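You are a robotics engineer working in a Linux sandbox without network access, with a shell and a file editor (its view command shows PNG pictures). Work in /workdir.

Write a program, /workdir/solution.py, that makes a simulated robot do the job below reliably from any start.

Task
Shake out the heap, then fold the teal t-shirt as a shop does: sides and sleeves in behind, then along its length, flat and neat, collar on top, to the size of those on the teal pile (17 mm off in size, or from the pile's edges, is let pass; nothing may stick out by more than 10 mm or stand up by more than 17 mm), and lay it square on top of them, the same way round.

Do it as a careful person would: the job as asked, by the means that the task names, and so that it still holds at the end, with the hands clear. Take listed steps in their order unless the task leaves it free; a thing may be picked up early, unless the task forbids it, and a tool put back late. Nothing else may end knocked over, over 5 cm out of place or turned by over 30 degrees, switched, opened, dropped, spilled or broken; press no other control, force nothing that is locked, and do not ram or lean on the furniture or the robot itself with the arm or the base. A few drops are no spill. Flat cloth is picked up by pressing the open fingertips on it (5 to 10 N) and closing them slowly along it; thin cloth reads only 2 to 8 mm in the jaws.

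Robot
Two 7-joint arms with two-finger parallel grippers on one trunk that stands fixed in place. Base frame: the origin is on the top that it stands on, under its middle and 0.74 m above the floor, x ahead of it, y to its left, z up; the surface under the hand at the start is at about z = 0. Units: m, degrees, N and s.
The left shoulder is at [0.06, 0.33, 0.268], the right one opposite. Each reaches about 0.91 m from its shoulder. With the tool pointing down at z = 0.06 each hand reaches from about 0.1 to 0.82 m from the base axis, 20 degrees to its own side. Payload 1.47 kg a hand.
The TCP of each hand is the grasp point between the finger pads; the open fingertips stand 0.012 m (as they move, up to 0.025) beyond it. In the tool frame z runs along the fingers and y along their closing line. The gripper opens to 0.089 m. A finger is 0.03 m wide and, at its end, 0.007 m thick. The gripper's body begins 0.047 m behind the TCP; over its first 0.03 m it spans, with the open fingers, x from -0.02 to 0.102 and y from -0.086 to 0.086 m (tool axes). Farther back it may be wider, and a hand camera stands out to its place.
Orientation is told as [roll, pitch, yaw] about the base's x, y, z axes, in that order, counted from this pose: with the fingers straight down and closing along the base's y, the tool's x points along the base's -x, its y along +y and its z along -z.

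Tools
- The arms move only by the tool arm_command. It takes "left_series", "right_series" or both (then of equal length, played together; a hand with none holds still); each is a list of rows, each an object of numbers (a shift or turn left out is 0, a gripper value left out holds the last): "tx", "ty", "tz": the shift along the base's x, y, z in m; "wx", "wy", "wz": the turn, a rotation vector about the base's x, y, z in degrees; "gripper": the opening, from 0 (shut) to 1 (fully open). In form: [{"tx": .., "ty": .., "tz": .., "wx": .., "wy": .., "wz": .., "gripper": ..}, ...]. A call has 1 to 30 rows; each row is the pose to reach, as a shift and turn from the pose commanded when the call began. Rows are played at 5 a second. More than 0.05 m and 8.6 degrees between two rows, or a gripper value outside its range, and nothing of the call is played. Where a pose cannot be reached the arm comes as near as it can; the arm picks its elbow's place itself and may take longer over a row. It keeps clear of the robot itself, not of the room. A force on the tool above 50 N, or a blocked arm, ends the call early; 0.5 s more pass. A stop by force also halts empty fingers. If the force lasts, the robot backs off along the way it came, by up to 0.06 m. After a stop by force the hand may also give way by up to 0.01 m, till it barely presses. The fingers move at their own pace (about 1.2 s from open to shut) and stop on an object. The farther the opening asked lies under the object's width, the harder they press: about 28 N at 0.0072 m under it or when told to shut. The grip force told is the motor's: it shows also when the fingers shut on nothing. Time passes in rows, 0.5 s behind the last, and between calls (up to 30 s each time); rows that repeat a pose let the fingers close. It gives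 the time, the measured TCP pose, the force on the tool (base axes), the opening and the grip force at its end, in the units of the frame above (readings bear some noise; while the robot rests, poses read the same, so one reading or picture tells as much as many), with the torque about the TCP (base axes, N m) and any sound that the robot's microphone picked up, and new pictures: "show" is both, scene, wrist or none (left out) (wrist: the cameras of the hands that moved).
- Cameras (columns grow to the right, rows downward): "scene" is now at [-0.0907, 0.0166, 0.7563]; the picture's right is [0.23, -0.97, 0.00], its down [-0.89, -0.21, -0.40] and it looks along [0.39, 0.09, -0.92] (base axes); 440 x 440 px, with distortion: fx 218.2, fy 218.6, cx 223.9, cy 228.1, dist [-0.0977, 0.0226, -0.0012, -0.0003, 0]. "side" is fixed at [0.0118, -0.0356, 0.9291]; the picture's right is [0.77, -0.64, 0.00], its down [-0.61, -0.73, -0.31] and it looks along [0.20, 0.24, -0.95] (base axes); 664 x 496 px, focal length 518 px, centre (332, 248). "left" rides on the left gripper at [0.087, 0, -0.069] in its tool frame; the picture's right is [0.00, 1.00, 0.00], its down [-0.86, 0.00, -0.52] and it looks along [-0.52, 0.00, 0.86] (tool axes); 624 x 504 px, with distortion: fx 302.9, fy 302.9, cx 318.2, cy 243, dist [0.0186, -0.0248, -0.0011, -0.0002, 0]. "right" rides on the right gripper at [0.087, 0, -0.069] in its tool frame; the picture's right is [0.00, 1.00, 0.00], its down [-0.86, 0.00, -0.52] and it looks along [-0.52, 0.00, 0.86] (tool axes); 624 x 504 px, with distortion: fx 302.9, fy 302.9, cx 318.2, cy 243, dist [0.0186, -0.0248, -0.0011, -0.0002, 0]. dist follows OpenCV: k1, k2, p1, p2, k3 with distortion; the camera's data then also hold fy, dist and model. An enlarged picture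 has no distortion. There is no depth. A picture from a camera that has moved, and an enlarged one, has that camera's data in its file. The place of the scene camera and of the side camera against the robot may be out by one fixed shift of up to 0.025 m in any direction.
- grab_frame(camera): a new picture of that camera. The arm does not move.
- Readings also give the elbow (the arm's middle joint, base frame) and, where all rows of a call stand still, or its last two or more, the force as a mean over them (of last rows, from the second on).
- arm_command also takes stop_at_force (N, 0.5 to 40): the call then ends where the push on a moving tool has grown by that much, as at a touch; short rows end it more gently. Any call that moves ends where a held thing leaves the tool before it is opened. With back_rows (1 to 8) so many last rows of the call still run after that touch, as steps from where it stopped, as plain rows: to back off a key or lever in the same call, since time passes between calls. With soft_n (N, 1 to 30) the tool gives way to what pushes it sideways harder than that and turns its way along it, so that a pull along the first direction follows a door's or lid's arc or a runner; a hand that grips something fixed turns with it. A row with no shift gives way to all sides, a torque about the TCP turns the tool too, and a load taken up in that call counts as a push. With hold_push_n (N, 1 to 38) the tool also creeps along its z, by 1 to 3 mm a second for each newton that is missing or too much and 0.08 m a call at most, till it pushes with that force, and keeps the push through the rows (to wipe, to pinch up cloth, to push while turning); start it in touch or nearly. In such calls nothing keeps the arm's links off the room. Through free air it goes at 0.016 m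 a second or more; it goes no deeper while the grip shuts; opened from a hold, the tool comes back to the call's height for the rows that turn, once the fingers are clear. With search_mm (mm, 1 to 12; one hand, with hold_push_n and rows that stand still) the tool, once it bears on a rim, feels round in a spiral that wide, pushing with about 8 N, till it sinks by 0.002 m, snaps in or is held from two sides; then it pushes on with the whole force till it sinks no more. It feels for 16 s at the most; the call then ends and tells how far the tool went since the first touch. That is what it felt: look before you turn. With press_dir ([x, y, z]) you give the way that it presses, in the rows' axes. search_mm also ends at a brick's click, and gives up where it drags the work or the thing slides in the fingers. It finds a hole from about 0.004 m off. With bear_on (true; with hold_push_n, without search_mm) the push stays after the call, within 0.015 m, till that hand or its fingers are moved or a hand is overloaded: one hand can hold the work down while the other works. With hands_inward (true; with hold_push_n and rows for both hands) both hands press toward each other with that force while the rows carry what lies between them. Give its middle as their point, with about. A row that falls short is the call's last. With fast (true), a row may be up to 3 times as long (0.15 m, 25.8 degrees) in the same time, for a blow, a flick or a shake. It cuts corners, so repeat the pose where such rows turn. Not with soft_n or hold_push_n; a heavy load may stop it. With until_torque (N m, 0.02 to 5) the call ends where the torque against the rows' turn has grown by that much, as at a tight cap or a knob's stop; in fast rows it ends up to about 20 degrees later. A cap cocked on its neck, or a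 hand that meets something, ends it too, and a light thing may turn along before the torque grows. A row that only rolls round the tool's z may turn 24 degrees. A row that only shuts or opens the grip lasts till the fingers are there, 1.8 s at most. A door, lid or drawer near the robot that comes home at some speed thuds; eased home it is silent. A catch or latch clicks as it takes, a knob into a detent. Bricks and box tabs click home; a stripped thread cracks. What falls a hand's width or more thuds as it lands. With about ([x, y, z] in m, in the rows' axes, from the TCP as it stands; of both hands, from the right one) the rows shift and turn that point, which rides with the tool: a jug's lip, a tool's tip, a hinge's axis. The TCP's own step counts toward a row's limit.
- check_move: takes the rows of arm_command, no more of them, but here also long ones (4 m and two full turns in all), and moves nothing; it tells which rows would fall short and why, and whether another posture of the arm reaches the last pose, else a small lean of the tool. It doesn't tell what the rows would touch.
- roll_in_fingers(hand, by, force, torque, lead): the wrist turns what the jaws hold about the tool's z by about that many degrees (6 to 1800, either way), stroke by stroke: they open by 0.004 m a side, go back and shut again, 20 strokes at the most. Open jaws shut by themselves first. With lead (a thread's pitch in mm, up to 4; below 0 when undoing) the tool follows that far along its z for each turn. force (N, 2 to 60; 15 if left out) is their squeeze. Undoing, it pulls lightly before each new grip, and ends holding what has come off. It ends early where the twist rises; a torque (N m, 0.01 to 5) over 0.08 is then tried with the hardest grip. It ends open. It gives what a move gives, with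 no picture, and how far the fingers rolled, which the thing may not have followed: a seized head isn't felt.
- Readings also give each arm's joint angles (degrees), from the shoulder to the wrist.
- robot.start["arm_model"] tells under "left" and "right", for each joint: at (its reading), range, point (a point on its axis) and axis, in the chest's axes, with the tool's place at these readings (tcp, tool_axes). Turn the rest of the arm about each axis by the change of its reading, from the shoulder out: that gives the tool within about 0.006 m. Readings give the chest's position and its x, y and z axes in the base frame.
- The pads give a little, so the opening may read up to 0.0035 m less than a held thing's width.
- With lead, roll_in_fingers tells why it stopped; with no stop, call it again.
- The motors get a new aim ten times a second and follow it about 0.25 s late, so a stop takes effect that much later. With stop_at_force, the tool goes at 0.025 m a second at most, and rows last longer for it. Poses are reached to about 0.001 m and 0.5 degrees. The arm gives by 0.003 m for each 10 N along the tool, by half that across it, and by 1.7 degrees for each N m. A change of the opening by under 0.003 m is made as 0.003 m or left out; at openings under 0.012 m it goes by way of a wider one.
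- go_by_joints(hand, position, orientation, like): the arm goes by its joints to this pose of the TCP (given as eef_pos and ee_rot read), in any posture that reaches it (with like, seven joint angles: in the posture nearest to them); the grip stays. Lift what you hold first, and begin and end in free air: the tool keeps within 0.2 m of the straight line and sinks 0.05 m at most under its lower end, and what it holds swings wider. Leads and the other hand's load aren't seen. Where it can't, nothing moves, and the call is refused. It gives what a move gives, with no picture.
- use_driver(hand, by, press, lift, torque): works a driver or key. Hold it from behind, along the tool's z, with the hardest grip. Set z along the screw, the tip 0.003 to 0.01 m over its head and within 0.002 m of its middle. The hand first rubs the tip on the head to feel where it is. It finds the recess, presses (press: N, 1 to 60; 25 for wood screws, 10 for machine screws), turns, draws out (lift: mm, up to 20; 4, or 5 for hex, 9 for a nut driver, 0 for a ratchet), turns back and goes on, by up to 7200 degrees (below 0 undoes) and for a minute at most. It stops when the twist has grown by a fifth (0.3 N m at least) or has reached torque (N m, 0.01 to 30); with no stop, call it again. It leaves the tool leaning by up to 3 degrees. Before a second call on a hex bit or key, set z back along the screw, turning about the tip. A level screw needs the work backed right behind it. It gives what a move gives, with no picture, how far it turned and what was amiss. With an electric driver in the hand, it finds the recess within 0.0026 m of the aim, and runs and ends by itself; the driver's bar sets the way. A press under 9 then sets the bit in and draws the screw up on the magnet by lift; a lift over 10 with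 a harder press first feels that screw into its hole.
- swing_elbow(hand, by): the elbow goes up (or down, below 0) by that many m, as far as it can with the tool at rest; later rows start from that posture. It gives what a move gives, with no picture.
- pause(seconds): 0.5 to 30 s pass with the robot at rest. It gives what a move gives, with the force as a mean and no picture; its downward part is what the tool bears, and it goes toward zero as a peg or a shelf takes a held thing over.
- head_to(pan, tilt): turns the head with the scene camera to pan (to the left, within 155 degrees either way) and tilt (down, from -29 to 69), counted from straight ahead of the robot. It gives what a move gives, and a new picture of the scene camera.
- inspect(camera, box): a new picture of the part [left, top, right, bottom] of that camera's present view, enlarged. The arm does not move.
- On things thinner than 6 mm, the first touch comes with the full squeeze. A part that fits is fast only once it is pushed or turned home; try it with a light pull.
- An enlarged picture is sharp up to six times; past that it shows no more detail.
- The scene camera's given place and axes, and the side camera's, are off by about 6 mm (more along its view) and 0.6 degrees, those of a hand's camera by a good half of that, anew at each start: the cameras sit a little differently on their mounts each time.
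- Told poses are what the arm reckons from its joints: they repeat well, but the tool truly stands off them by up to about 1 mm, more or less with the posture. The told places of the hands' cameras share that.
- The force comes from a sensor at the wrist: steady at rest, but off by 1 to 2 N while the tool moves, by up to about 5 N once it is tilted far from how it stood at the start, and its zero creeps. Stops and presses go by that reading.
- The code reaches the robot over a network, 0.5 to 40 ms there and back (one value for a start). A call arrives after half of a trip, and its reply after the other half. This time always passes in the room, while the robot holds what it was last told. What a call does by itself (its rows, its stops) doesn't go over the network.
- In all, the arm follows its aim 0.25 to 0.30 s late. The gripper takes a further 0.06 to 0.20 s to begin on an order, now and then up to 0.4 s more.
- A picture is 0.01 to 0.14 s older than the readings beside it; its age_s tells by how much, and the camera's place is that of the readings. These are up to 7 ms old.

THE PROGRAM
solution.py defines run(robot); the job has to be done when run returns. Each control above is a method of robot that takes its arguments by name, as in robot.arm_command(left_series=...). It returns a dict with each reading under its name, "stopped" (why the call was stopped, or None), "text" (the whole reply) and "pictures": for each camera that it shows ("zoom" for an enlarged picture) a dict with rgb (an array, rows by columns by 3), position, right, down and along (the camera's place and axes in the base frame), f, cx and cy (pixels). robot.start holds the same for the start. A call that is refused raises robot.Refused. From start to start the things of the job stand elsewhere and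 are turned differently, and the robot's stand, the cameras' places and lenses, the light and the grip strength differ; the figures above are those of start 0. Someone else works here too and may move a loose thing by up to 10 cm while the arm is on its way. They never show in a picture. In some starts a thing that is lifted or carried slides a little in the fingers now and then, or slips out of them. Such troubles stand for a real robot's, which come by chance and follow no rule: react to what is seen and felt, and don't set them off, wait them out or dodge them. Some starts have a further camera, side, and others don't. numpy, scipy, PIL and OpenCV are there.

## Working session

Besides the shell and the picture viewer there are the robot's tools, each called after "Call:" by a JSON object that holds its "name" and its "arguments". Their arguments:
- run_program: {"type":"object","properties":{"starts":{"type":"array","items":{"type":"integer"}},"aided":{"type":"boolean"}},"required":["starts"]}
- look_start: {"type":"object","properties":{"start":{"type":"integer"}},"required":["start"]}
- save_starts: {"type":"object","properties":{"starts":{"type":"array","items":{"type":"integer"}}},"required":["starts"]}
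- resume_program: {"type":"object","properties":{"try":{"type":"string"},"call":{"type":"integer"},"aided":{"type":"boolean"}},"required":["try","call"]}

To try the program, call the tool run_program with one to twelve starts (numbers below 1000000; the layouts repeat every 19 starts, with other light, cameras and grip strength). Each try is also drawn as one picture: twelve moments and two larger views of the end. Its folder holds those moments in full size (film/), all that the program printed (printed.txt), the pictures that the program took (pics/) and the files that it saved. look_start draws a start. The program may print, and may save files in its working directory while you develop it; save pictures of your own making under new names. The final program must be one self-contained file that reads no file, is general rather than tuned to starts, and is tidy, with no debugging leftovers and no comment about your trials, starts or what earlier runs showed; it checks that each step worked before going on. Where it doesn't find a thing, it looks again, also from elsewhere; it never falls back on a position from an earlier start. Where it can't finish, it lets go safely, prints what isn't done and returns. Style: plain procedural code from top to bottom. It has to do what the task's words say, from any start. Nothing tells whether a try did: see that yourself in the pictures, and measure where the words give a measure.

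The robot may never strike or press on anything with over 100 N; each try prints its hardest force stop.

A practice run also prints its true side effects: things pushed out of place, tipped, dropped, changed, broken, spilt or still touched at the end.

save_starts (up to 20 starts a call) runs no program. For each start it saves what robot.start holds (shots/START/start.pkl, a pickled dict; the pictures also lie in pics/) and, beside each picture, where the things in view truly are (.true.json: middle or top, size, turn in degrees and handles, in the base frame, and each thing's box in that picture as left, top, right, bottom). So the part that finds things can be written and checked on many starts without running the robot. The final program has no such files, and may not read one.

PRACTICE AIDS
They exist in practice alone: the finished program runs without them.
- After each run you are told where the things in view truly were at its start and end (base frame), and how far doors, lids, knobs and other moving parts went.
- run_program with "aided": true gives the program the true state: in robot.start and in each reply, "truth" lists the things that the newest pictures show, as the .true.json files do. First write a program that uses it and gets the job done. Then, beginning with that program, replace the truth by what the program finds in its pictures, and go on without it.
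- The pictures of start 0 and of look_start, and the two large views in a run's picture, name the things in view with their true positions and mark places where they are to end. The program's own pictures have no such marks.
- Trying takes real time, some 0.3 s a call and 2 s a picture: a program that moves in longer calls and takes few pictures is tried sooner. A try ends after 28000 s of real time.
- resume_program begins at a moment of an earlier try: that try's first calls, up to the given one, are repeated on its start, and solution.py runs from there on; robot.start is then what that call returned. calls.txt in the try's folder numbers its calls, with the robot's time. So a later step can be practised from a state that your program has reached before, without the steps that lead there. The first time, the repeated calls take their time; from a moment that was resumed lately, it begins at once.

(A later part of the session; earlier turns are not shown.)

```bash
cd /workdir; sed -n 1,400p src/d_job.py
```

```text
# ---------------------------------------------------------------- looking about
def picture(robot, h, calibrate=False):
    reply = robot.grab_frame(camera=h)
    truth(reply)  #dbg
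    pic = reply['pictures'][h]
    if calibrate and opening(h) > FULL - 0.001:
        note_mount(h, pic)
    return dict(pic, position=pic['position'] + measured(h)[1] @ S['mount'][h])


def look_from_above(robot, points, height, hands=HANDS, sway=0.0):
    h, V = viewpoint(points, height, hands, sway)
    travel(robot, {h: V, OTHER[h]: resting(OTHER[h])} if len(hands) == 2 else {h: V}, FULL)
    return (h, V), picture(robot, h, calibrate=True)


def turn_head(robot, target):
    d = np.asarray(target) - S['head']
    reply = robot.head_to(pan=float(angle(d)), tilt=float(min(np.degrees(np.arctan2(-d[2], norm(d[:2]))), 66.0)))
    return take_reading(reply)['pictures']['scene']


def on_table(p, walls_only=False):
    """How far places lie inside the table's edges, or only inside its walls."""
    return np.min([offset - p @ normal for normal, offset, wall in S['edges'] if wall or not walls_only] + [0.95 - norm(p - [0.06, 0.0])], 0)


def off_pile(p):
    """How far places lie outside the pile."""
    if not S['pile']:
        return np.ones(np.shape(p)[:-1])
    pile = S['pile']
    return np.maximum(np.abs((p - pile['centre']) @ pile['up']) - pile['length'] / 2,
                      np.abs((p - pile['centre']) @ left_of(pile['up'])) - pile['width'] / 2)


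def off_clutter(p):
    """How far places lie from the other things on the table."""
    cells = np.clip(np.round((p - ROOM[0, 0]) / 0.01).astype(int), 0, len(ROOM) - 1)
    return S['clutter'][cells[..., 1], cells[..., 0]]


def obstacles(p):
    """How far places lie from the table's edges, the robot and the other things."""
    gaps = [offset - p @ normal - (0.035 if wall else 0.0) for normal, offset, wall in S['edges']]
    gaps += [norm(p - base) - 0.085 for base in BASE.values()] + [norm(p - [0.02, 0.0]) - 0.11]
    return np.min(gaps + [off_clutter(p) - 0.02], 0)


def clearance(p):
    """How far places lie from all that the spread shirt has to keep off."""
    return np.minimum(obstacles(p), off_pile(p) - 0.02)


def teal_patches(pic, G, z):
    return patches(opened((sample(pic, tealness(pic), G, z) > 0.06) & (on_table(G) > -0.06) & (off_pile(G) > 0.012), 3), G)


def head_search(robot):
    """Rough place of the loose shirt, from the head."""
    travel(robot, {h: resting(h) for h in HANDS}, FULL)
    for a in (0, 50, -50):
        pic = turn_head(robot, np.r_[0.4 * unit(a), 0])
        found = patches((sample(pic, tealness(pic), ROOM, 0.02) > 0.06) & (on_table(ROOM) > -0.05) & (off_pile(ROOM) > 0.05), ROOM)
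        if found:
            return widened(found[0], 0.04)
    raise Spoilt('the shirt is nowhere to be seen')


def widened(o, by):
    return o + by * normed(o - middle(o))


def see_shirt(robot, name='', z=0.003):
    """A picture of the whole shirt from above, and its outline."""
    if S['seen'] is None:
        for attempt in range(4):
            _, pic = look_from_above(robot, S['shirt'], np.clip(0.3 + 0.45 * np.ptp(S['shirt'], axis=0).max(), 0.4, 0.53))
            G = grid(middle(S['shirt']), 0.45, 0.002)
            found = teal_patches(pic, G, z)
            if not found:
                S['shirt'] = head_search(robot)
                continue
            o = found[0]
            keep(name, pic, o, z)  #dbg
            cut = filled(o, G) & grown(sample(pic, past_fingers(pic), G, z) < 0.5, 3)
            S['shirt'], S['seen'] = np.vstack([o] + [ring(p, 0.06) for p in G[cut][::10]]), (pic, o)
            if not cut.any() or attempt > 1:
                break
    if S['seen'] is None:
        raise Spoilt('the shirt is nowhere to be seen')
    return S['seen']


def relief(robot, view, centre, low, high, name=''):
    """Two pictures from either side of a viewpoint, a grid over a place and the heights there."""
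    h, V = view
    aside = np.r_[0.035 * unit(V[3] + 90), 0, 0, 0, 0]
    if norm((V + aside - S['aim'][h])[:2]) > norm((V - aside - S['aim'][h])[:2]):
        aside = -aside
    travel(robot, {h: V + aside, OTHER[h]: resting(OTHER[h])}, FULL)
    pics = [picture(robot, h)]
    glide(robot, {h: S['aim'][h] - 2 * aside}, {h: S['aim'][h] - 2 * aside})
    pics.append(picture(robot, h))
    G = grid(centre, 0.18, 0.001)
    H = heights(pics, G, low - 0.006, high)
    keep_relief(name, pics, G, H, low)  #dbg
    return pics, G, H


ROUNDING = 0.0095       # by how much a folded shirt's rounded edges make it look smaller than it is


def pile_in(pic, near, top):
    """The pile's place, direction and size, if it shows in this picture."""
    G = grid(near, 0.4, 0.002)
    found = patches(opened((sample(pic, tealness(pic), G, top - 0.005) > 0.06) & (on_table(G) > -0.06), 3), G, 0.025)
    for o in sorted(found, key=lambda o: norm(middle(o) - near)):
        pose = print_pose(pic, o, top)
        if pose and area(o) < 0.06 and area(o) > 0.85 * np.prod(cv2.minAreaRect(o.astype(np.float32))[1]):
            disc, up = pose
            up = up * np.sign(up @ S['pile']['up'] if S['pile'] else extent(o, disc, up, 0.05) - extent(o, disc, -up, 0.05))
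            if S['piled']:
                up = unit(straightest(o, angle(up), 15))
            back, left, right = (extent(o, disc, u, 0.05) for u in (-up, left_of(up), -left_of(up)))
            front, flank = ((o - disc) @ up).max(), 0.05 * abs((pic['position'][:2] - disc) @ left_of(up))
            return dict(centre=disc + (front - back) / 2 * up + (left - right) / 2 * left_of(up), up=up,
                        length=front + back + ROUNDING, width=left + right - flank + ROUNDING)


def note_clutter(view):
    """Adds the things that a view shows on the table, apart from the teal ones, to the map of distances from them."""
    table = view['seen'] & (on_table(ROOM) > 0.04)
    teal = np.any([filled(hull(o), ROOM) for o in patches(view['teal'], ROOM, 0.001)] + [view['teal']], 0)
    if (table & ~teal).sum() > 300:
        clutter = opened(table & ~teal & (view['warm'] > np.median(view['warm'][table & ~teal]) + 0.6), 4)
        S['clutter'] = np.minimum(S['clutter'], cv2.distanceTransform((~clutter).astype(np.uint8), cv2.DIST_L2, 5) * 0.01)
        log('clutter', clutter.sum(), *((ROOM[clutter].min(0), ROOM[clutter].max(0)) if clutter.any() else ())) if clutter.any() else 0  #dbg


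PILE_TOP = 0.04       # till it is measured


def find_pile(robot, guesses, unseen=None):
    """Looks at the likely places, then at the parts of the table not yet seen, till the pile is found."""
    guesses, unseen = list(guesses), on_table(ROOM) > 0.08 if unseen is None else unseen
    for _ in range(6):
        target = guesses.pop(0) if guesses else ROOM[np.unravel_index(blur(unseen, 9).argmax(), unseen.shape)]
        stand, pic = look_from_above(robot, ring(target, 0.16), 0.4, sway=0.035)
        view = top_view(pic, past_fingers(pic) & past_robot(pic))
        note_clutter(view)
        unseen = unseen & ~view['seen'] & (norm(ROOM - target) > 0.1)
        save('search', pic['rgb'][::2, ::2, ::-1])  #dbg
        pile = pile_in(pic, target, S['pile'].get('top', PILE_TOP) + 0.025 * S['piled'])
        if pile:
            log('pile', {k: np.round(v, 3).tolist() for k, v in pile.items()}, round(angle(pile['up']), 1))  #dbg
            S['pile'] = dict(S['pile'] or dict(pile, top=PILE_TOP), centre=pile['centre'], up=pile['up'], view=stand)
            S['pushed'] = False
            return pile
        guesses += [middle(o) for o in patches(view['teal'] & (on_table(ROOM) > 0), ROOM, 0.008)
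                    if min(norm(middle(o) - p) for p in [target] + guesses) > 0.05 and norm(middle(o) - middle(S['shirt'])) > 0.15]
    raise Halt('the pile is nowhere to be seen')


def gauge_pile(robot):
    """Measures the pile's height, and with it its place and size anew."""
    pile = S['pile']
    pics, G, H = relief(robot, pile['view'], pile['centre'], 0.0, 0.09, 'pile')
    pile['top'] = float(np.median(H[norm(G - pile['centre']) < 0.07]))
    seen = [pile_in(pic, pile['centre'], pile['top']) or pile for pic in pics]
    pile.update({key: np.mean([one[key] for one in seen], 0) for key in ('centre', 'up', 'length', 'width')})
    log('gauged', {k: np.round(v, 3).tolist() for k, v in pile.items() if k != 'view'}, round(angle(pile['up']), 1))  #dbg


def survey(robot):
    """Finds the table's edges, the heap, the pile and the other things."""
    pics = robot.start['pictures']
    S['head'] = np.array(pics['scene']['position'])
    for h in HANDS:
        note_mount(h, pics[h])
    heads = [pics['scene']] + [turn_head(robot, np.r_[0.3 * unit(a), 0]) for a in (65, -40)]
    heads = [top_view(pic, past_robot(pic)) for pic in heads]
    hands = [top_view(pics[h], past_robot(pics[h]) & past_fingers(pics[h])) for h in HANDS]
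    S['edges'] = table_edges(heads, hands, np.array([0.25, 0.1]))
    inside = on_table(ROOM) > 0
    teal = patches(heads[0]['teal'] & inside, ROOM, 0.0015) or patches(np.any([v['teal'] for v in heads + hands], 0) & inside, ROOM, 0.0015)
    if not teal:
        raise Spoilt('no teal cloth is to be seen')
    prints = [np.sum(filled(o, ROOM) & ~heads[0]['teal']) > 25 for o in teal]
    loose = int(np.argmin(prints))
    S['shirt'] = ring(middle(teal[loose]), 0.16)
    seen = np.any([v['seen'] for v in heads + hands], 0)
    S['clutter'] = np.ones(ROOM.shape[:2])
    for view in heads:
        note_clutter(view)
    log('shirt', [np.round(middle(o), 2) for o in teal], prints)  #dbg
    for h in HANDS[::-1]:
        jump(robot, h, resting(h))
    unseen = (on_table(ROOM) > 0.08) & ~seen & (np.min([norm(ROOM - p) for p in (*BASE.values(), [0, 0])], 0) > 0.14)
    find_pile(robot, [middle(o) for k, o in enumerate(teal) if k != loose and area(o) > 0.015], unseen)
    gauge_pile(robot)


# ---------------------------------------------------------------- shaking out
BODY_WIDTH, BODY_LENGTH, OPEN_AREA = 0.32, 0.43, 0.137
SHOULDER_LENGTH = 0.406       # from the hem, 0.09 m beside the middle
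FOOTPRINT = np.array([(s, side * t) for side in (1, -1) for s, t in ((-0.22, 0.0), (-0.22, 0.08), (-0.22, 0.16), (-0.15, 0.16), (-0.08, 0.16), (0.0, 0.165),
                                                                     (0.07, 0.2), (0.125, 0.2), (0.17, 0.13), (0.215, 0.05))])
HIGH = 0.37
# Places along the spread shirt and heights of the hands as they lay it by its sleeves, and by its hem.
BY_SLEEVES = ((-0.1, 0.355), (-0.2, 0.35), (-0.18, 0.30), (-0.075, 0.18), (0.045, 0.04), (0.11, 0.006))
BY_HEM = ((-0.17, 0.08), (-0.05, 0.3), (0.08, 0.45), (0.23, 0.445), (0.19, 0.40), (0.06, 0.25), (-0.1, 0.06), (-0.2, 0.006))


def footprint(centre, e):
    return centre + FOOTPRINT[:, :1] * e + FOOTPRINT[:, 1:] * left_of(e)


def working_room(centre, e):
    """How much room (below 0) the hands lack to lay the shirt out at this place and make its folds there."""
    d = left_of(e)
    def room(folds, spins):
        ways = [arc((centre + s0 * e + t0 * d, centre + s1 * e + t1 * d, along, 0.01), 3, 0.5, 0) for s0, t0, s1, t1, along in folds]
        return max(share_out(ways, 12, spins)[0], -0.03)
    needed = [room([(-0.228, t, 0.17, t, d) for t in (0.072, -0.072)], NO_SPINS) + 0.004]
    needed += [room([(0.1, side * 0.2, 0.1, -side * 0.01, e), (-0.2, side * 0.155, -0.2, side * 0.04, e)], CORNER_SPINS) for side in (1, -1)]
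    for half, stroke in ((0.235, BY_SLEEVES[1::2]), (0.145, BY_HEM[3::2])):
        needed += [min(slack(h, V), norm(V[:2] - BASE[h]) - 0.14) for s, z in stroke for h, V in holding([(centre + s * e, z)], S['sign'] * e, half)[0].items()]
    log('   place', np.round(centre, 2), round(angle(e)), np.round(needed, 3)) if P.get('v') else 0  #dbg
    return min(min(needed) - 0.016, 0)


def work_place():
    """Middle and direction for the spread shirt. It is turned over on its way to the pile, so its collar points against the pile's."""
    S['sign'] = -1 if S['pile']['up'][0] > 0 else 1
    C = ROOM[(on_table(ROOM) > 0.15) & (ROOM[..., 0] > 0.25)]
    options = []
    for a in np.arange(-40.0, 41.0, 10.0):
        e, across = S['sign'] * unit(a), unit(a + 90)
        reach = np.array([norm(C + s * e + side * 0.07 * across - BASE[h]) for s in (-0.21, 0.2) for h, side in zip(HANDS, (1, -1))])
        sides = np.max([np.min([np.maximum(norm(C + 0.1 * e + 0.2 * side * across - BASE[h]), norm(C - 0.2 * e + 0.15 * side * across - BASE[OTHER[h]]))
                                for h in HANDS], 0) for side in (1, -1)], 0)
        clear = np.minimum(*(clearance(C[:, None] + k * footprint(0, e)).min(1) for k in (1, 0.5)))
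        score = (np.minimum(clear, 0.015) + 0.2 * np.minimum(reach.min(0) - 0.28, 0) - 0.15 * np.maximum(np.maximum(reach.max(0), sides), 0.74)
                 - 2e-4 * abs(a) - 3e-4 * max(abs(wrap(angle(-e) - angle(S['pile']['up']))) - 35, 0))
        for _ in range(4):
            k = np.argmax(score + 0.01 * clear - 0.02 * reach.max(0))
            options.append((score[k], C[k], e))
            score[norm(C - C[k]) < 0.016] = -1
    best = None
    for bound, centre, e in sorted(options, key=lambda option: -option[0])[:14]:
        if best is None or bound > best[0] + 0.002:
            score = bound + working_room(centre, e)
            best = (score, centre, e) if best is None or score > best[0] else best
    log('work place', np.round(best[1], 3), round(angle(best[2])), round(best[0], 3))  #dbg
    return best[1:]


def shaking_place():
    """Where the shirt is held up: over the work place, and turned so that the head sees one of its faces."""
    centre, e = S['place']
    view = angle(centre - S['head'][:2])
    return centre, unit(np.clip(angle(S['sign'] * e), view - 25, view + 25))


def end_of(o, tip, toward):
    """A place to pinch at a tip of the cloth, and the way inward from it."""
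    q = o[norm(o - tip) < 0.035].mean(0)
    inward = normed(toward - q)
    return q + 0.006 * inward, inward


SPINS = (0.0, 30.0, -30.0, 60.0, -60.0)
CORNER_SPINS = (0.0,), (0.0, 25.0, -25.0, 50.0, -50.0)


def end_stance(q, inward):
    return np.array([[q[0], q[1], 0.002, angle(inward), 0, 0]])


def reach_ends(ends, orders=(HANDS, HANDS[::-1])):
    """The room and the stances for taking two ends of the cloth at once and lifting them."""
    options = []
    for order in orders:
        room, ways = share_out([end_stance(*end) for end in ends], spins=(SPINS, SPINS), orders=[order])
        grips = {h: V[0] for h, V in ways.items()}
        options.append((min(room, room_along(lifting(grips)[0]) + 0.012) if room > 0 else room, grips))
    return max(options, key=lambda option: option[0])


def pinch_ends(robot, ends, orders=(HANDS, HANDS[::-1]), least=0.005):
    """Takes two ends of the cloth at once, if there is room for that."""
    room, grips = reach_ends(ends, orders)
    log('both ends: room', round(room, 3), {h: np.round(V, 2).tolist() for h, V in grips.items()})  #dbg
    if room > least:
        pinch(robot, grips, {h: inward for h, (_, inward) in zip(grips, ends)}, 0.03, push=6.0)
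    return room > least


def draw_out(robot, ends):
    """Takes one end with one hand and draws the cloth out in a line, then takes the end that trails with the other. Tells whether there was room."""
    centre, ahead = shaking_place()
    options = []
    for (h, side), ((end, inward), (other, _)) in itertools.product(zip(HANDS, (1, -1)), (ends, ends[::-1])):
        V, room, _ = (best[0] for best in postures(h, end_stance(end, inward), 1, SPINS))
        u = unit(angle(end - other) + np.arange(-40.0, 41.0, 5.0))
        goals, tails = other + 0.5 * u, other + 0.18 * u
        rooms = np.min([clearance(other + k * u) + 0.08 - 0.2 * k for k in (0.25, 0.4, 0.5)] + [norm(goals - base) - 0.3 for base in BASE.values()]
                       + [0.72 - norm(tails - BASE[OTHER[h]]), 0.65 - norm(goals - BASE[h]), 0.1 * side * u[:, 1]], 0)
        k = np.argmax(np.minimum(rooms, 0.04) + 0.03 * u @ u[8])
        across = side * left_of(ahead)
        aloft = [np.r_[end, 0.3], np.r_[centre - 0.15 * across, 0.38], np.r_[centre - 0.02 * across, 0.25], np.r_[centre + 0.24 * across, 0.06]]
        for bound, way, cam, behind in ((rooms[k], [np.r_[goals[k], 0.06]], V[0, 3], goals[k] + 0.3 * normed(end - goals[k])),
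                                        (0.01 - 1e-3 * norm(end - BASE[h]), aloft, np.clip(V[0, 3], -60, 60), centre - 0.16 * across)):
            way = [V[0], raised(V[0], 0.035) - np.r_[0.03 * inward, 0, 0, 0, 0], *free_way(h, through(way, 0.09), cam)]
            free = room_along([{h: W, OTHER[h]: resting(OTHER[h])} for W in way]) + 0.008
            options.append((min(room, bound, free), h, way, inward, behind))
    room, h, way, inward, behind = max(options, key=lambda option: option[0])
    goal, second = way[-1][:2], OTHER[h]
    log('draw', h, np.round(goal, 3), round(room, 3), len(way))  #dbg
    if room < 0:
        return False
    travel(robot, {h: raised(way[0], HOVER), second: resting(second)}, 0.03)
    pinch(robot, {h: way[0]}, {h: inward}, 0.03, push=5.5)
    glide(robot, *[{h: W} for W in way[1:]])
    _, pic = look_from_above(robot, ring(behind, 0.17), 0.42, [second])
    found = teal_patches(pic, grid(behind, 0.4, 0.002), 0.003)
    if not found or opening(h) < 0.001:
        raise Halt('the shirt slipped from the hand')
    o = found[0]
    keep('dragged', pic, o, 0.003)  #dbg
    q, inward = end_of(o, o[norm(o - goal).argmax()], goal)
    V, rooms, costs = postures(second, end_stance(q, inward), 25, SPINS)
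    rooms = np.minimum(rooms, apart(limbs(second, V[:, 0])[0], limbs(h, S['aim'][h])[0]))
    if rooms.max() < 0.005:
        raise Halt('the trailing end is out of reach')
    pinch(robot, {second: V[np.argmax(rooms - costs), 0]}, {second: inward}, 0.03, push=5.5)
    return True


def sleeve_directions(o):
    """If an outline is that of the open shirt, the two directions in which its sleeves lie farthest. It may fit loosely if it lies as expected."""
    centre = ROOM[filled(o, ROOM)].mean(0)
    misfits = {a: np.mean([abs(depth_in(o, p)) for p in footprint(centre, unit(a))]) for a in range(0, 360, 10)}
    e = unit(min(misfits, key=misfits.get))
    log('misfit', round(min(misfits.values()), 3), round(angle(e)))  #dbg
    expected = any(u @ e > 0.93 for u in S['likely'])
    return [0.3 * e + left_of(e), 0.3 * e - left_of(e)] if min(misfits.values()) < (0.036 if expected else 0.018) else []


def take_heap(robot):
    """Takes two ends of the cloth: its sleeves if they show, else the end that lies farthest in the likely direction, or those farthest apart."""
    _, o = see_shirt(robot, 'heap')
    free = o[off_pile(o) > 0.04]
    if not len(free):
        raise Spoilt('the shirt lies too near to the pile')
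    def ends_at(*tips):
        return [end_of(o, tip, middle(o)) for tip in (*tips, free[norm(free - tips[0]).argmax()])[:2]]
    tips = [free[(free @ u).argmax()] for u in sleeve_directions(o) or S['likely']] or [free[norm(free[:, None] - free).max(1).argmax()]]
    S['likely'] = []
    if not (pinch_ends(robot, ends_at(*tips)) or draw_out(robot, ends_at(*tips)) or draw_out(robot, ends_at(free[norm(free - S['place'][0]).argmin()]))):
        raise Spoilt('the shirt is out of reach')


def lay_aside(robot, h):
    """Draws what hangs from a hand out in a line over the work place, and lets go of it."""
    grip(robot, [OTHER[h]], 0.04)
    past_slips(robot, {OTHER[h]: raised(S['aim'][OTHER[h]], 0.01)})
    travel(robot, {OTHER[h]: resting(OTHER[h])}, FULL)
    centre, ahead = shaking_place()
    options = []
    for u in unit(np.arange(0.0, 360.0, 30.0)):
        way = free_way(h, through([S['aim'][h][:3], np.r_[S['aim'][h][:2], 0.33], np.r_[centre - 0.2 * u, 0.36], np.r_[centre + 0.22 * u, 0.02]], 0.07))[1:]
        way[:, 3] += np.linspace(S['aim'][h][3] - way[0, 3], 0, len(way))
        room = room_along([{h: V, OTHER[h]: S['aim'][OTHER[h]]} for V in way])
        clear = clearance(centre + np.outer([-0.25, 0, 0.25], u)).min()
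        options.append((min(room, 0.02) + 0.3 * min(clear, 0.05) - 0.008 * abs(u @ ahead) - 2e-4 * len(way), way, u))
    _, way, u = max(options, key=lambda option: option[0])
    log('lay aside', h, round(angle(u)), round(_, 3))  #dbg
    S['shirt'] = np.vstack([ring(centre + k * u, 0.1) for k in (-0.2, 0.17)])
    past_slips(robot, *[{h: V} for V in way])
    grip(robot, [h], 0.04)


def holding(marks, ahead, half, cams=(None, None), spacing=0.04):
    """Legs for both hands, side by side, through marks (place, height)."""
    points = through([np.r_[p, z] for p, z in marks], spacing)
    ways = [free_way(h, points + np.r_[side * half * left_of(ahead), 0], cam) for h, side, cam in zip(HANDS, (1, -1), cams)]
    return [dict(zip(HANDS, pair)) for pair in zip(*ways)]


def lifting(grips):
    """Legs that bring both hands from their grips to holding the shirt up, their half distance and their cameras' directions there."""
    centre, ahead = shaking_place()
    turn = wrap(angle(left_of(ahead)) - angle(grips['left'] - grips['right']))
    cams = []
    for h, side in zip(HANDS, (1, -1)):
        az = angle(centre + side * 0.2 * left_of(ahead) - BASE[h])
```

```bash
cd /workdir; sed -n 401,780p src/d_job.py
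```

```text
        cams.append(az + np.clip(grips[h][3] + turn - az, -100, 100))
    half = np.clip(norm(grips['left'][:2] - grips['right'][:2]) / 2 - 0.015, 0.11, 0.19)
    return [{h: raised(grips[h], 0.05) for h in HANDS}] + holding([(centre, 0.25), (centre, HIGH)], ahead, half, cams, 0.2), half, cams


def lettering(rgb, G):
    """How plainly pale lettering shows under the disc, in an upright view of the hanging shirt (G: sideways, downward)."""
    r, g, b = blur(rgb, 0.8).transpose(2, 0, 1)
    found = patches(opened(tealness(dict(rgb=rgb)) > 0.025, 5), G)
    if not found:
        return 0.0
    o = found[0]
    top = np.mean([o[np.argmin(o[:, 1] + 3 * np.abs(o[:, 0] - t)), 1] for t in (-0.1, 0.1)])
    inside = filled(hull(o), G) & (np.abs(G[..., 0]) < 0.1) & (np.abs(G[..., 1] - top - 0.08) < 0.075)
    disc = opened(inside & (r > 1.4 * b) & (r > 1.3 * np.median(r[inside])), 7)
    x, bottom = (np.median(G[disc][:, 0]), G[disc][:, 1].max()) if disc.any() else (0.0, top + 0.02)
    bright, pale = (cv2.morphologyEx(image, cv2.MORPH_TOPHAT, np.ones((17, 1), np.uint8)) for image in (np.log(r + 5), 3 * r / (g + 5)))
    band = (np.abs(G[..., 1] - bottom - 0.024) < 0.022) & (np.abs(G[..., 0] - x) < 0.05) & ~grown(disc, 7)
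    return np.median((np.minimum(bright, pale) * band).max(0)[band.any(0)])


def front_shows(robot):
    """Whether the front of the held shirt faces the head."""
    centre, ahead = shaking_place()
    G = grid([0.0, 0.1], 0.2, 0.002)
    places = np.dstack([centre + G[..., :1] * left_of(ahead), HIGH - G[..., 1]])
    pic = turn_head(robot, np.r_[centre, HIGH - 0.15])
    uv = np.clip(project(pic, places).reshape(-1, 2), 0, np.array(pic['rgb'].shape[1::-1]) - 1)
    pic = robot.inspect(camera='scene', box=[int(a) for a in np.r_[uv.min(0), uv.max(0)]])['pictures']['zoom']
    rgb = sample(pic, pic['rgb'], places[..., :2], places[..., 2])
    save('hang', rgb[..., ::-1])  #dbg
    log('lettering', round(lettering(rgb, G), 2))  #dbg
    return lettering(rgb, G) > 0.27


def hold_up(robot):
    """Lifts the shirt by the two ends held, stretches it and shakes it. Returns the hands' half distance and their cameras' directions."""
    centre, ahead = shaking_place()
    legs, half, cams = lifting(S['aim'])
    glide(robot, *legs)
    slackened = force('right') - force('left')
    pull = 0.0
    while half < 0.29 and pull < 1.6:
        half += 0.02 if pull < 0.5 else 0.01
        glide(robot, *holding([(centre, HIGH)], ahead, half, cams))
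        pull = (force('right') - force('left') - slackened)[:2] @ left_of(ahead) / 2
    log('stretch', round(half, 3), round(pull, 1))  #dbg
    if pull < 1.0:
        raise Halt('the shirt is not held by both hands')
    half -= 0.006
    top = holding([(centre, HIGH)], ahead, half, cams)[0]
    low = {h: V + np.r_[0.02 * ahead, -0.07, 0, 0, 0] for h, V in top.items()}
    glide(robot, low, top, low, top, step=0.14, turn=24, fast=True)
    return half, cams


def setting_down(line, u, order, half):
    """Legs that turn the held shirt till its ends lie on a line, the first hand's farther along u, and set them down."""
    centre, ahead = shaking_place()
    side = 1 if order == HANDS else -1
    turn = wrap(angle(side * u) - angle(left_of(ahead)))
    legs = [dict(S['aim'])]
    for k, z, apart_by in ((0.25, 0.33, min(half, 0.18)), (0.6, 0.25, min(half, 0.18)), (0.9, 0.16, half), (1.0, 0.05, half), (1.0, 0.01, half)):
        cams = [S['aim'][h][3] + k * (wrap(angle(line + (1 if h == order[0] else -1) * half * u - BASE[h])) - S['aim'][h][3]) for h in HANDS]
        legs += holding([(centre + k * (line - centre), z)], unit(angle(ahead) + k * turn), apart_by, cams)
    return legs


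def change_hands(robot, taut):
    """Turns the shirt round: sets the sleeves down, one beyond the other, and takes each with the other hand. Tells whether there was room."""
    centre, _ = shaking_place()
    options = []
    for shift, swing, half in itertools.product(grid([0, 0], 0.06, 0.06).reshape(-1, 2), (0, -12, 12), np.unique(np.minimum([0.2, 0.17], taut - 0.005))):
        line = centre + shift
        u = unit(angle(line - [0.06, 0.0]) + swing)
        clear = clearance(line + np.outer([-half, 0, half], u)).min()
        reach = max(norm(line + half * u - base) for base in BASE.values())
        options.append((min(clear - 0.04, 0) - 0.2 * max(reach, 0.72) - 0.05 * abs(line[1]) + 0.2 * half - 2e-4 * abs(swing), line, u, half))
    best = None
    for bound, line, u, half in sorted(options, key=lambda option: -option[0])[:10]:
        for order in (HANDS, HANDS[::-1]):
            if best is None or bound + 0.016 > best[0]:
                legs = setting_down(line, u, order, half)
                room = room_along(legs)
                if best is None or bound + room > best[0]:
                    room = min(room, reach_ends([(line + half * u, -u), (line - half * u, u)], [order[::-1]])[0], 0.016)
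                    best = (bound + room, legs, u, order, room) if best is None or bound + room > best[0] else best
    _, legs, u, order, room = best
    log('change hands: room', round(room, 3), order, {h: np.round(V, 2).tolist() for h, V in legs[-1].items()}, S['last']['time'])  #dbg
    if room < -0.003:
        return False
    past_slips(robot, *legs[1:])
    tips = [S['aim'][h][:2] for h in order]
    past_slips(robot, dict(S['aim'], gap=0.025, rows=3), {h: raised(V, 0.06) for h, V in S['aim'].items()})
    S['shirt'], S['seen'] = np.vstack([ring(p, r) for p, r in zip(tips + [np.mean(tips, 0)], (0.04, 0.04, 0.17))]), None
    _, o = see_shirt(robot, 'turned')
    ends = [end_of(o, o[np.argmax(o @ (side * u) - norm(o - tip))], middle(o)) for tip, side in zip(tips, (1, -1))]
    if not pinch_ends(robot, ends, [order[::-1]], 0.0):
        raise Spoilt('the sleeves are out of reach')
    return True


def spread(robot):
    """Holds the shirt up by its sleeves, shakes it and lays it face down."""
    take_heap(robot)
    half, cams = hold_up(robot)
    wrong_side = S.pop('face up', False) or half > 0.175 and front_shows(robot) != (S['sign'] < 0)
    if wrong_side and change_hands(robot, half):
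        half, cams = hold_up(robot)
    centre, e = S['place']
    cams = [cam + wrap(angle(S['sign'] * e) - angle(shaking_place()[1])) for cam in cams]
    past_slips(robot, *holding([(centre + s * e, height) for s, height in BY_SLEEVES], S['sign'] * e, half, cams), step=0.049)
    tell('laid')  #dbg
    grip(robot, HANDS, 0.03)
    S['shirt'], S['seen'], S['e'] = footprint(centre + 0.04 * e, e) + np.outer(FOOTPRINT[:, 1] * (FOOTPRINT[:, 0] > 0) * 0.2, left_of(e)), None, e
    S['likely'] = [-e]


def hem_of(o, e):
    """The stretch of an outline that is most like the hem, other than the edge toward e: its misfit, its corners and the way inward from it."""
    options = []
    for turn in np.arange(-120.0, 121.0, 15.0):
        u = unit(angle(e) + turn)
        a, b = (o[(o @ (side * 0.8 * left_of(u) - u)).argmax()] for side in (1, -1))
        inward = -left_of(normed(a - b))
        bent = np.mean([abs(depth_in(o, p)) for p in np.linspace(a, b, 9)]) + 0.5 * ((a - o) @ inward).max()
        sides = [np.mean([abs(depth_in(o, p + s * inward)) for s in (0.04, 0.08, 0.12, 0.16)]) for p in (a, b)]
        misfit = 0.5 * max(abs(norm(a - b) - BODY_WIDTH + 0.02) - 0.02, 0) + 2 * bent + min(sides) + 0.3 * max(sides)
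        options.append((misfit + 2e-5 * abs(turn), (a, b), inward))
    return min(options, key=lambda option: option[0])


def lay_by_hem(robot):
    """Lifts the shirt by the corners of its hem, so that the collar falls open, and lays it out."""
    _, o = see_shirt(robot, 'first')
    (centre, e), sign = S['place'], S['sign']
    misfit, corners, inward = hem_of(o, e)
    log('hem', round(misfit, 3), round(norm(corners[0] - corners[1]), 3), np.round(corners, 3).tolist(), round(wrap(angle(inward) - angle(e))), 'area', round(area(o), 4))  #dbg
    if misfit > 0.07 or area(o) < 0.045:
        raise Spoilt('the hem does not lie open')
    corners, across = corners[::sign], sign * left_of(inward)
    spots = [corner + P['hem_in'] * inward - side * 0.02 * across for corner, side in zip(corners, (1, -1))]
    room, ways = share_out([np.array([[*q, 0.002, angle(across), 0, 0]]) for q in spots], orders=[HANDS], spins=[(0.0, 15.0, -15.0)] * 2)
    log('hem room', round(room, 3), {h: np.round(V[0], 3).tolist() for h, V in ways.items()})  #dbg
    if room > 0 and inward @ e > 0.87 and misfit < 0.045:
        pinch(robot, {h: V[0] for h, V in ways.items()}, {h: inward for h in HANDS}, 0.026, push=5.5)
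        half, cams = norm(spots[0] - spots[1]) / 2 + P['taut'], [S['aim'][h][3] for h in HANDS]
        legs, marks, turn = [{h: raised(V, 0.03) for h, V in S['aim'].items()}], BY_HEM, angle(e) - angle(inward)
    elif pinch_ends(robot, [end_of(o, corner, np.mean(corners, 0) + 0.15 * inward) for corner in corners]):
        half, cams = hold_up(robot)
        legs, marks, turn = [], BY_HEM[2:], angle(sign * e) - angle(shaking_place()[1])
    else:
        raise Spoilt('the hem is out of reach')
    glide(robot, *legs, *holding([(centre + s * e, z) for s, z in marks], sign * e, half, np.add(cams, wrap(turn)), P['speed']), step=0.049)
    tell('laid')  #dbg
    clear = {h: V - np.r_[0.015 * e, 0, 0, 0, 0] for h, V in S['aim'].items()}
    glide(robot, dict(S['aim'], gap=0.02, rows=3), dict(clear, rows=2), {h: raised(V, 0.05) for h, V in clear.items()})
    S['shirt'], S['seen'], S['e'] = footprint(centre, e), None, e
    S['likely'] = [e]


# ---------------------------------------------------------------- folding
def arc(fold, count, rise, scoop):
    """Stances that take an edge over. At first the fingers lean toward the way they go, by scoop."""
    p, q, along, z = fold
    k = np.linspace(0, 1, count)[:, None]
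    u, r = normed(q - p), norm(q - p) / 2
    return np.c_[p + u * r * (1 - np.cos(np.pi * k)), 0.001 + (z - 0.001) * k + rise * r * np.sin(np.pi * k),
                 np.full(count, angle(along)), u * scoop * (1 - k)]


def turn_over(robot, folds, gap=0.03, push=7.0, rise=0.45, scoop=0.0, wipe=(0.025, 0.0), spins=NO_SPINS):
    """Takes one or two edges over, each (from, to, the edge's direction, height to let go at). Tells whether there was room."""
    def wiped(V, onward):
        return V + np.r_[wipe[0] * onward, wipe[1], 0, 0, 0]
    ways = [arc(fold, 5, rise, scoop) for fold in folds]
    room, ways = share_out([np.vstack([V, wiped(V[-1], normed(V[-1, :2] - V[0, :2]))]) for V in ways], spins=spins)
    log('turn over: room', round(room, 3), {h: (np.round(V[0], 3).tolist(), np.round(V[-1], 3).tolist()) for h, V in ways.items()})  #dbg
    if room < -0.003:
        return False
    onward = {h: normed(q - p) for h, (p, q, _, _) in zip(ways, folds)}
    pinch(robot, {h: V[0] for h, V in ways.items()}, onward, gap, push)
    count = int(max(norm(q - p) for p, q, _, _ in folds) / 0.02) + 4
    rows = {h: steadied(np.c_[arc(fold, count, rise, 0)[:, :3], np.linspace(V[0, 3:], V[-1, 3:], count)]) for fold, (h, V) in zip(folds, ways.items())}
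    legs = [{h: V[i] for h, V in rows.items()} for i in range(1, count)]
    past_slips(robot, *legs)
    tell('over', list(ways))  #dbg
    clear = {h: wiped(V, onward[h]) for h, V in legs[-1].items()}
    past_slips(robot, dict(legs[-1], gap=0.02, rows=3), dict(clear, rows=2), {h: raised(V, 0.05) for h, V in clear.items()})
    return True


def leniency(step):
    """A step's checks are strict at first, and ease each time that it has failed."""
    return 1 + 0.15 * S['failed'].count(step)


def check_open(robot):
    """Makes sure that the shirt lies open and face down, and notes its middle line."""
    pic, o = see_shirt(robot, 'open')
    m, e, width = body_frame(o, S['e'])
    d = left_of(e)
    lengths = [extent(o, m + side * 0.09 * d, e) for side in (1, -1)]
    sleeves = [o[((o - m) @ (side * d + 0.1 * e)).argmax()] for side in (1, -1)]  #dbg
    log('open', round(angle(e)), np.round(m, 3), 'width', round(width, 3), 'lengths', np.round(lengths, 3), round(((o - m) @ e).max(), 3), 'sleeves', np.round((sleeves - m) @ d, 3), 'area', round(area(o), 4))  #dbg
    lack = max(abs(width - BODY_WIDTH) / 0.018, (SHOULDER_LENGTH - min(lengths)) / 0.028, (OPEN_AREA - area(o)) / 0.01)
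    if lack > leniency(check_open):
        raise Spoilt('the shirt does not lie open')
    if sum(map(area, printed(pic, o, 0.003))) > 0.002:
        S['face up'] = True
        raise Spoilt('the shirt lies face up')
    neck = np.mean([o[np.argmax(o @ e - (side * (o - m) @ d < 0))] for side in (1, -1)], 0)
    log('neck', np.round((neck - m) @ d, 3))  #dbg
    S['hem'], S['e'] = m, normed(0.3 * e + 0.7 * normed(neck - m))


def fold_side(robot, out, lines):
    """Folds a side onto the back, on a line that lies so far out from the middle at the hem and at the sleeve."""
    m, e = S['hem'], S['e']
    def over(s, t, z, onward=0.0):
        crease = np.interp(s, (0.03, 0.32), lines + P['side_c'])
        return m + s * e + t * out, m + (s + onward) * e + (2 * crease - t) * out, e, z
    for attempt in range(4):
        _, o = see_shirt(robot, 'side', z=0.006)
        s, t = (o - m) @ e, (o - m) @ out
        log('side', np.round(lines, 3), np.round([extent(o, m + k * e, out) - np.interp(k, (0.03, 0.32), lines) for k in (0.02, 0.07, 0.13, 0.2, 0.26, 0.32, 0.36)], 3),  #dbg
            'other', np.round([extent(o, m + k * e, -out) for k in (0.02, 0.2, 0.32)], 3))  #dbg
        if t.max() < lines[1] + 0.035:
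            return
        whole = min(extent(o, m + k * e, out, 0.015) for k in (0.03, 0.3)) > lines.max() + 0.035
        near = norm(o - o[np.argmax(t - 0.3 * np.abs(s - 0.32) * whole)]) < 0.02
        sleeve = s[near].mean(), t[near].mean() - P['side_in']
        if whole:
            corner = 0.02 - extent(o, m + (t[s < 0.05].max() - 0.025) * out, -e)
            both = [over(*sleeve, P['sleeve_z']), over(corner, extent(o, m + corner * e, out) - 0.006, 0.008)]
        if not (whole and turn_over(robot, both, spins=CORNER_SPINS, **P['side'])):
            if not turn_over(robot, [over(*sleeve, 0.012, P['slant'] * 2 * (sleeve[1] - lines[1]) * whole)], **P['side']):
                raise Spoilt('a side is out of reach')
    raise Spoilt('a side stays out')


def fold_first_side(robot):
    fold_side(robot, left_of(S['e']), (S['pile']['width'] - np.array(P['narrower'])) / 2)


def fold_second_side(robot):
    """Folds the other side, at the pile's width from where the first fold has come to lie."""
    _, o = see_shirt(robot, 'side', z=0.006)
    m, e = S['hem'], S['e']
    widths = S['pile']['width'] - np.array(P['narrower'])
    folded = np.array([np.mean([extent(o, m + s * e, left_of(e)) for s in places]) for places in ((0.02, 0.04), (0.26, 0.3, 0.34))])
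    fold_side(robot, -left_of(e), widths - np.clip(folded, widths / 2 - 0.015, widths / 2 + 0.015))


def fold_length(robot):
    """Folds the hem over toward the collar."""
    _, o = see_shirt(robot, 'strip', z=0.006)
    e = min(unit(angle(S['e']) + np.arange(-15.0, 15.1, 0.25)), key=lambda u: np.ptp(o @ left_of(u)))
    d, c = left_of(e), middle(o)
    back, top = extent(o, c, -e, 0.07), ((o - c) @ e).max()
    if abs(top + back - S['pile']['length']) < 0.04:
        return
    places = c + np.outer([0.02 - back, -0.08, 0.0, top - 0.14, top - 0.1, top - 0.06], e)
    sides = np.array([[extent(o, p, side * d) for side in (1, -1)] for p in places])
    widths, hem = sides.sum(1), places[0] + sides[0] @ [0.5, -0.5] * d
    log('strip widths', np.round(widths, 3), 'middles', np.round(sides @ [0.5, -0.5], 3), 'length', round(top + back, 3), 'all', round(np.ptp(o @ d), 3), round(wrap(angle(e) - angle(S['e'])), 1))  #dbg
    if np.abs(widths - S['pile']['width']).max() > 0.05 or top + back < BODY_LENGTH - 0.06:
        raise Spoilt('the sides are not folded in evenly')
    line = ((o - hem) @ e).max() - S['pile']['length'] + P['shorter']
    def over(t):
        s = 0.004 - extent(o, hem + t * d, -e, 0.015)
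        return hem + s * e + t * d, hem + (2 * line - s - P['len_c']) * e + t * d, d, 0.016
    folds = [over(side * max(widths[0] / 2 - P['len_in'], 0.066)) for side in (1, -1)]
    if not any(turn_over(robot, folds, spins=(spins, spins), **P['len']) for spins in ((0.0, 12.0, -12.0), CORNER_SPINS[1])):
        raise Spoilt('the hem is out of reach')
    S['shirt'], S['e'] = widened(o[(o - hem) @ e > line], 0.02), e
    if P['rounds'] >= 0:  #dbg
        centre = middle(S['shirt'])  #dbg
        pics, G, H = relief(robot, viewpoint(ring(centre, 0.16), 0.35, sway=0.035), centre, 0.0, 0.07, 'packet')  #dbg


# ---------------------------------------------------------------- onto the pile
def packet(o, e):
    """Middle of the fold, direction to the collar, length and width of the folded shirt."""
    e = unit(straightest(o, angle(e), 25))
    d, c = left_of(e), middle(o)
    c = c - (extent(o, c, -e, 0.06) - 0.04) * e
    sides = extent(o, c, d, 0.025), extent(o, c, -d, 0.025)
    fold = c - 0.04 * e + (sides[0] - sides[1]) / 2 * d
    return fold, e, ((o - fold) @ e).max(), np.ptp(o @ d)


# Share of the way to the pile and height as the folded shirt is lifted; way along the pile and height as it is laid; both in its own lengths.
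LIFT = np.array([(0, 0), (0, 0.2), (0.02, 0.6), (0.12, 0.95), (0.33, 1.22), (0.66, 1.3)])
LAY = np.array([(1.07, 1.1), (1.07, 0.96), (0.87, 0.76), (0.69, 0.56), (0.5, 0.37), (0.33, 0.21), (0.16, 0.07), (0, 0), (-0.09, 0.02)])


def carrying_way(fold, e, length, centre, up, rough=False):
    """The room and both hands' stances for lifting the folded shirt by its fold and laying it, collar first, on a pile."""
    start = np.r_[fold + P['c_in'] * e, 0.001, angle(e), 0, 0]
    end = np.r_[centre - ((S['pile']['length'] + length) / 4 - P['bite']) * up, S['pile']['top'] + P['c_z'], angle(e) + wrap(angle(-up) - angle(e)), 0, 0]
    options = []
    for tip in (0, 15, 30) if up[0] < 0 else (0,):
        lay = end + np.c_[LAY[:, :1] * (length - 0.01) * up, LAY[:, 1] * (length - 0.015), np.zeros(len(LAY)),
                          np.maximum(tip, np.clip(1.15 - 1.3 * LAY[:, :1], 0, 1) * P['tip']) * up]
        lift = start + LIFT[:, :1] * (lay[0] - start)
        lift[:, 2] = start[2] + LIFT[:, 1] * length
        way = np.vstack([lift, lay])[[0, 3, 6, 10, 14] if rough else slice(None)]
        half = P['c_half'] + P['c_taut'] * (way[:, 2:3] > 0.01)
        ways = [way + np.c_[side * S['sign'] * half * unit(way[:, 3] + 90), np.tile([0, 90.0, 0, 0], (len(way), 1))] for side in (1, -1)]
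        room, ways = share_out(ways, keep=12 if rough else 30, orders=[HANDS], leans=STEADY_LEAN if rough else SLOW_LEAN)
        options.append((room - 1e-4 * tip, room, ways))
    return max(options, key=lambda option: option[0])[1:]


def slide(centre, heading, goal, turn, count):
    """Places and headings of a thing that slides on an arc to a goal while it turns evenly."""
    f = np.linspace(0, 1, count)
    turn = np.asarray(turn, float)[..., None] + 1e-3
    chord = (goal - centre) @ [1, 1j]
    way = (np.exp(1j * np.radians(turn) * f) - 1) / (np.exp(1j * np.radians(turn)) - 1) * chord[..., None]
    return centre[..., None, :] + np.stack([way.real, way.imag], -1), np.asarray(heading)[..., None] + turn * f


RIM = np.array([(a, b) for a in (-0.5, -0.25, 0, 0.25, 0.5) for b in (-0.5, -0.25, 0, 0.25, 0.5) if 0.5 in (abs(a), abs(b))])
NOWHERE = np.array([9.0, 9.0])


def sliding_rooms(start, goals, turns, shirt):
    """The room that the pile has at the stages of some slides, from the things around it and from the folded shirt's middle."""
    centres, headings = slide(*start, goals, turns, 9)
    up = unit(headings)[..., None, :]
    rim = centres[..., None, :] + RIM[:, :1] * S['pile']['length'] * up + RIM[:, 1:] * S['pile']['width'] * left_of(up)
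    return np.minimum(obstacles(rim) + 0.02, norm(rim - shirt) - 0.15).min(-1)


def finger_places(laden):
    """Pairs of places on the pile's rim, along and across it, where the open fingers can push: on one edge, or astride a corner.
    With the shirt on top they keep off the corners of its thick end, and stand evenly about the others."""
    half = np.array([S['pile']['length'], S['pile']['width']]) / 2
    corners = np.array([(1, 1), (1, -1), (-1, 1), (-1, -1)])[:2 if laden else 4]
    return np.array([half * corner - FULL * corner * unit(cant) * np.eye(2) for corner in corners for cant in ((45,) if laden else (25, 45, 65))]
                    + [half * side + np.outer([aside + FULL / 2, aside - FULL / 2], left_of(side))
                       for side in unit(np.arange(0, 360, 90)) for aside in (0, 0.028, -0.028)])


def steering(fingers, start, goal, turn):
    """The direction in which fingers at these places push, and how far (degrees) a slide of the pile is from slipping off them."""
    (centre, heading), n = start, normed(left_of(fingers[1] - fingers[0]))
    n = angle(-n * np.sign(n @ fingers[0]))
    course = angle(goal - centre) - heading - turn / 2
    levers = unit(course) @ left_of(fingers).T - np.asarray(0.0064 * np.radians(turn) / (norm(goal - centre) + 1e-6))[..., None]
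    grip_angle = 20 if round(n) % 90 == 0 else 50
    return n, np.minimum(480 * np.minimum(levers.max(-1), -levers.min(-1)), grip_angle - np.abs(wrap(course - n)))


def push_risks(start, goals, turns, shirt):
    """For each pair of finger places, the risks in pushing the pile to some goals; 1 where it or the hand would lack room.
    The folded shirt's middle is NOWHERE when it lies on the pile."""
    centres, headings = slide(*start, goals, turns, 7)
    up, rooms = unit(headings), sliding_rooms(start, goals, turns, shirt)
    free = rooms.min(-1) > np.minimum(rooms[:, 0] - 0.003, 0.008)
    brushing = 0.5 * np.maximum(0.028 - rooms[:, 2:].min(-1), 0)
    risks = []
    for fingers in finger_places(shirt is NOWHERE):
        n, margin = steering(fingers, start, goals, turns)
        k = np.flatnonzero(free & (margin > -4))
        hand, u = centres[k] + fingers[:, 0].mean() * up[k] + fingers[:, 1].mean() * left_of(up[k]), unit(headings[k] + n)
        wrist = {h: norm(hand - 0.085 * u - BASE[h]) for h in HANDS}
        room = np.max([np.min([wrist[h] - 0.25, 0.7 - wrist[h], wrist[OTHER[h]] - 0.19, norm(hand - 0.05 * u - shirt) - 0.15], (0, 2)) for h in HANDS], 0)
        room = np.minimum(room, on_table(hand[:, 0] - (0.165 if shirt is NOWHERE else 0.1) * u[:, 0], walls_only=True) - 0.025)
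        risks.append(np.ones(len(free)))
        risks[-1][k] = np.where(room > 0, 1e-4 * np.maximum(12 - margin[k], 0) ** 2 + 0.4 * np.maximum(0.015 - room, 0) + brushing[k], 1.0)
    return np.array(risks)


def pushing_way(fingers, goal, turn):
    """The room, the hand and its stances for pushing the pile to a goal by its lowest shirt, with the open fingertips just off the table."""
    centres, headings = slide(*pile_pose(), goal, turn, 9)
    places = centres + fingers[:, 0].mean() * unit(headings) + fingers[:, 1].mean() * unit(headings + 90)
```

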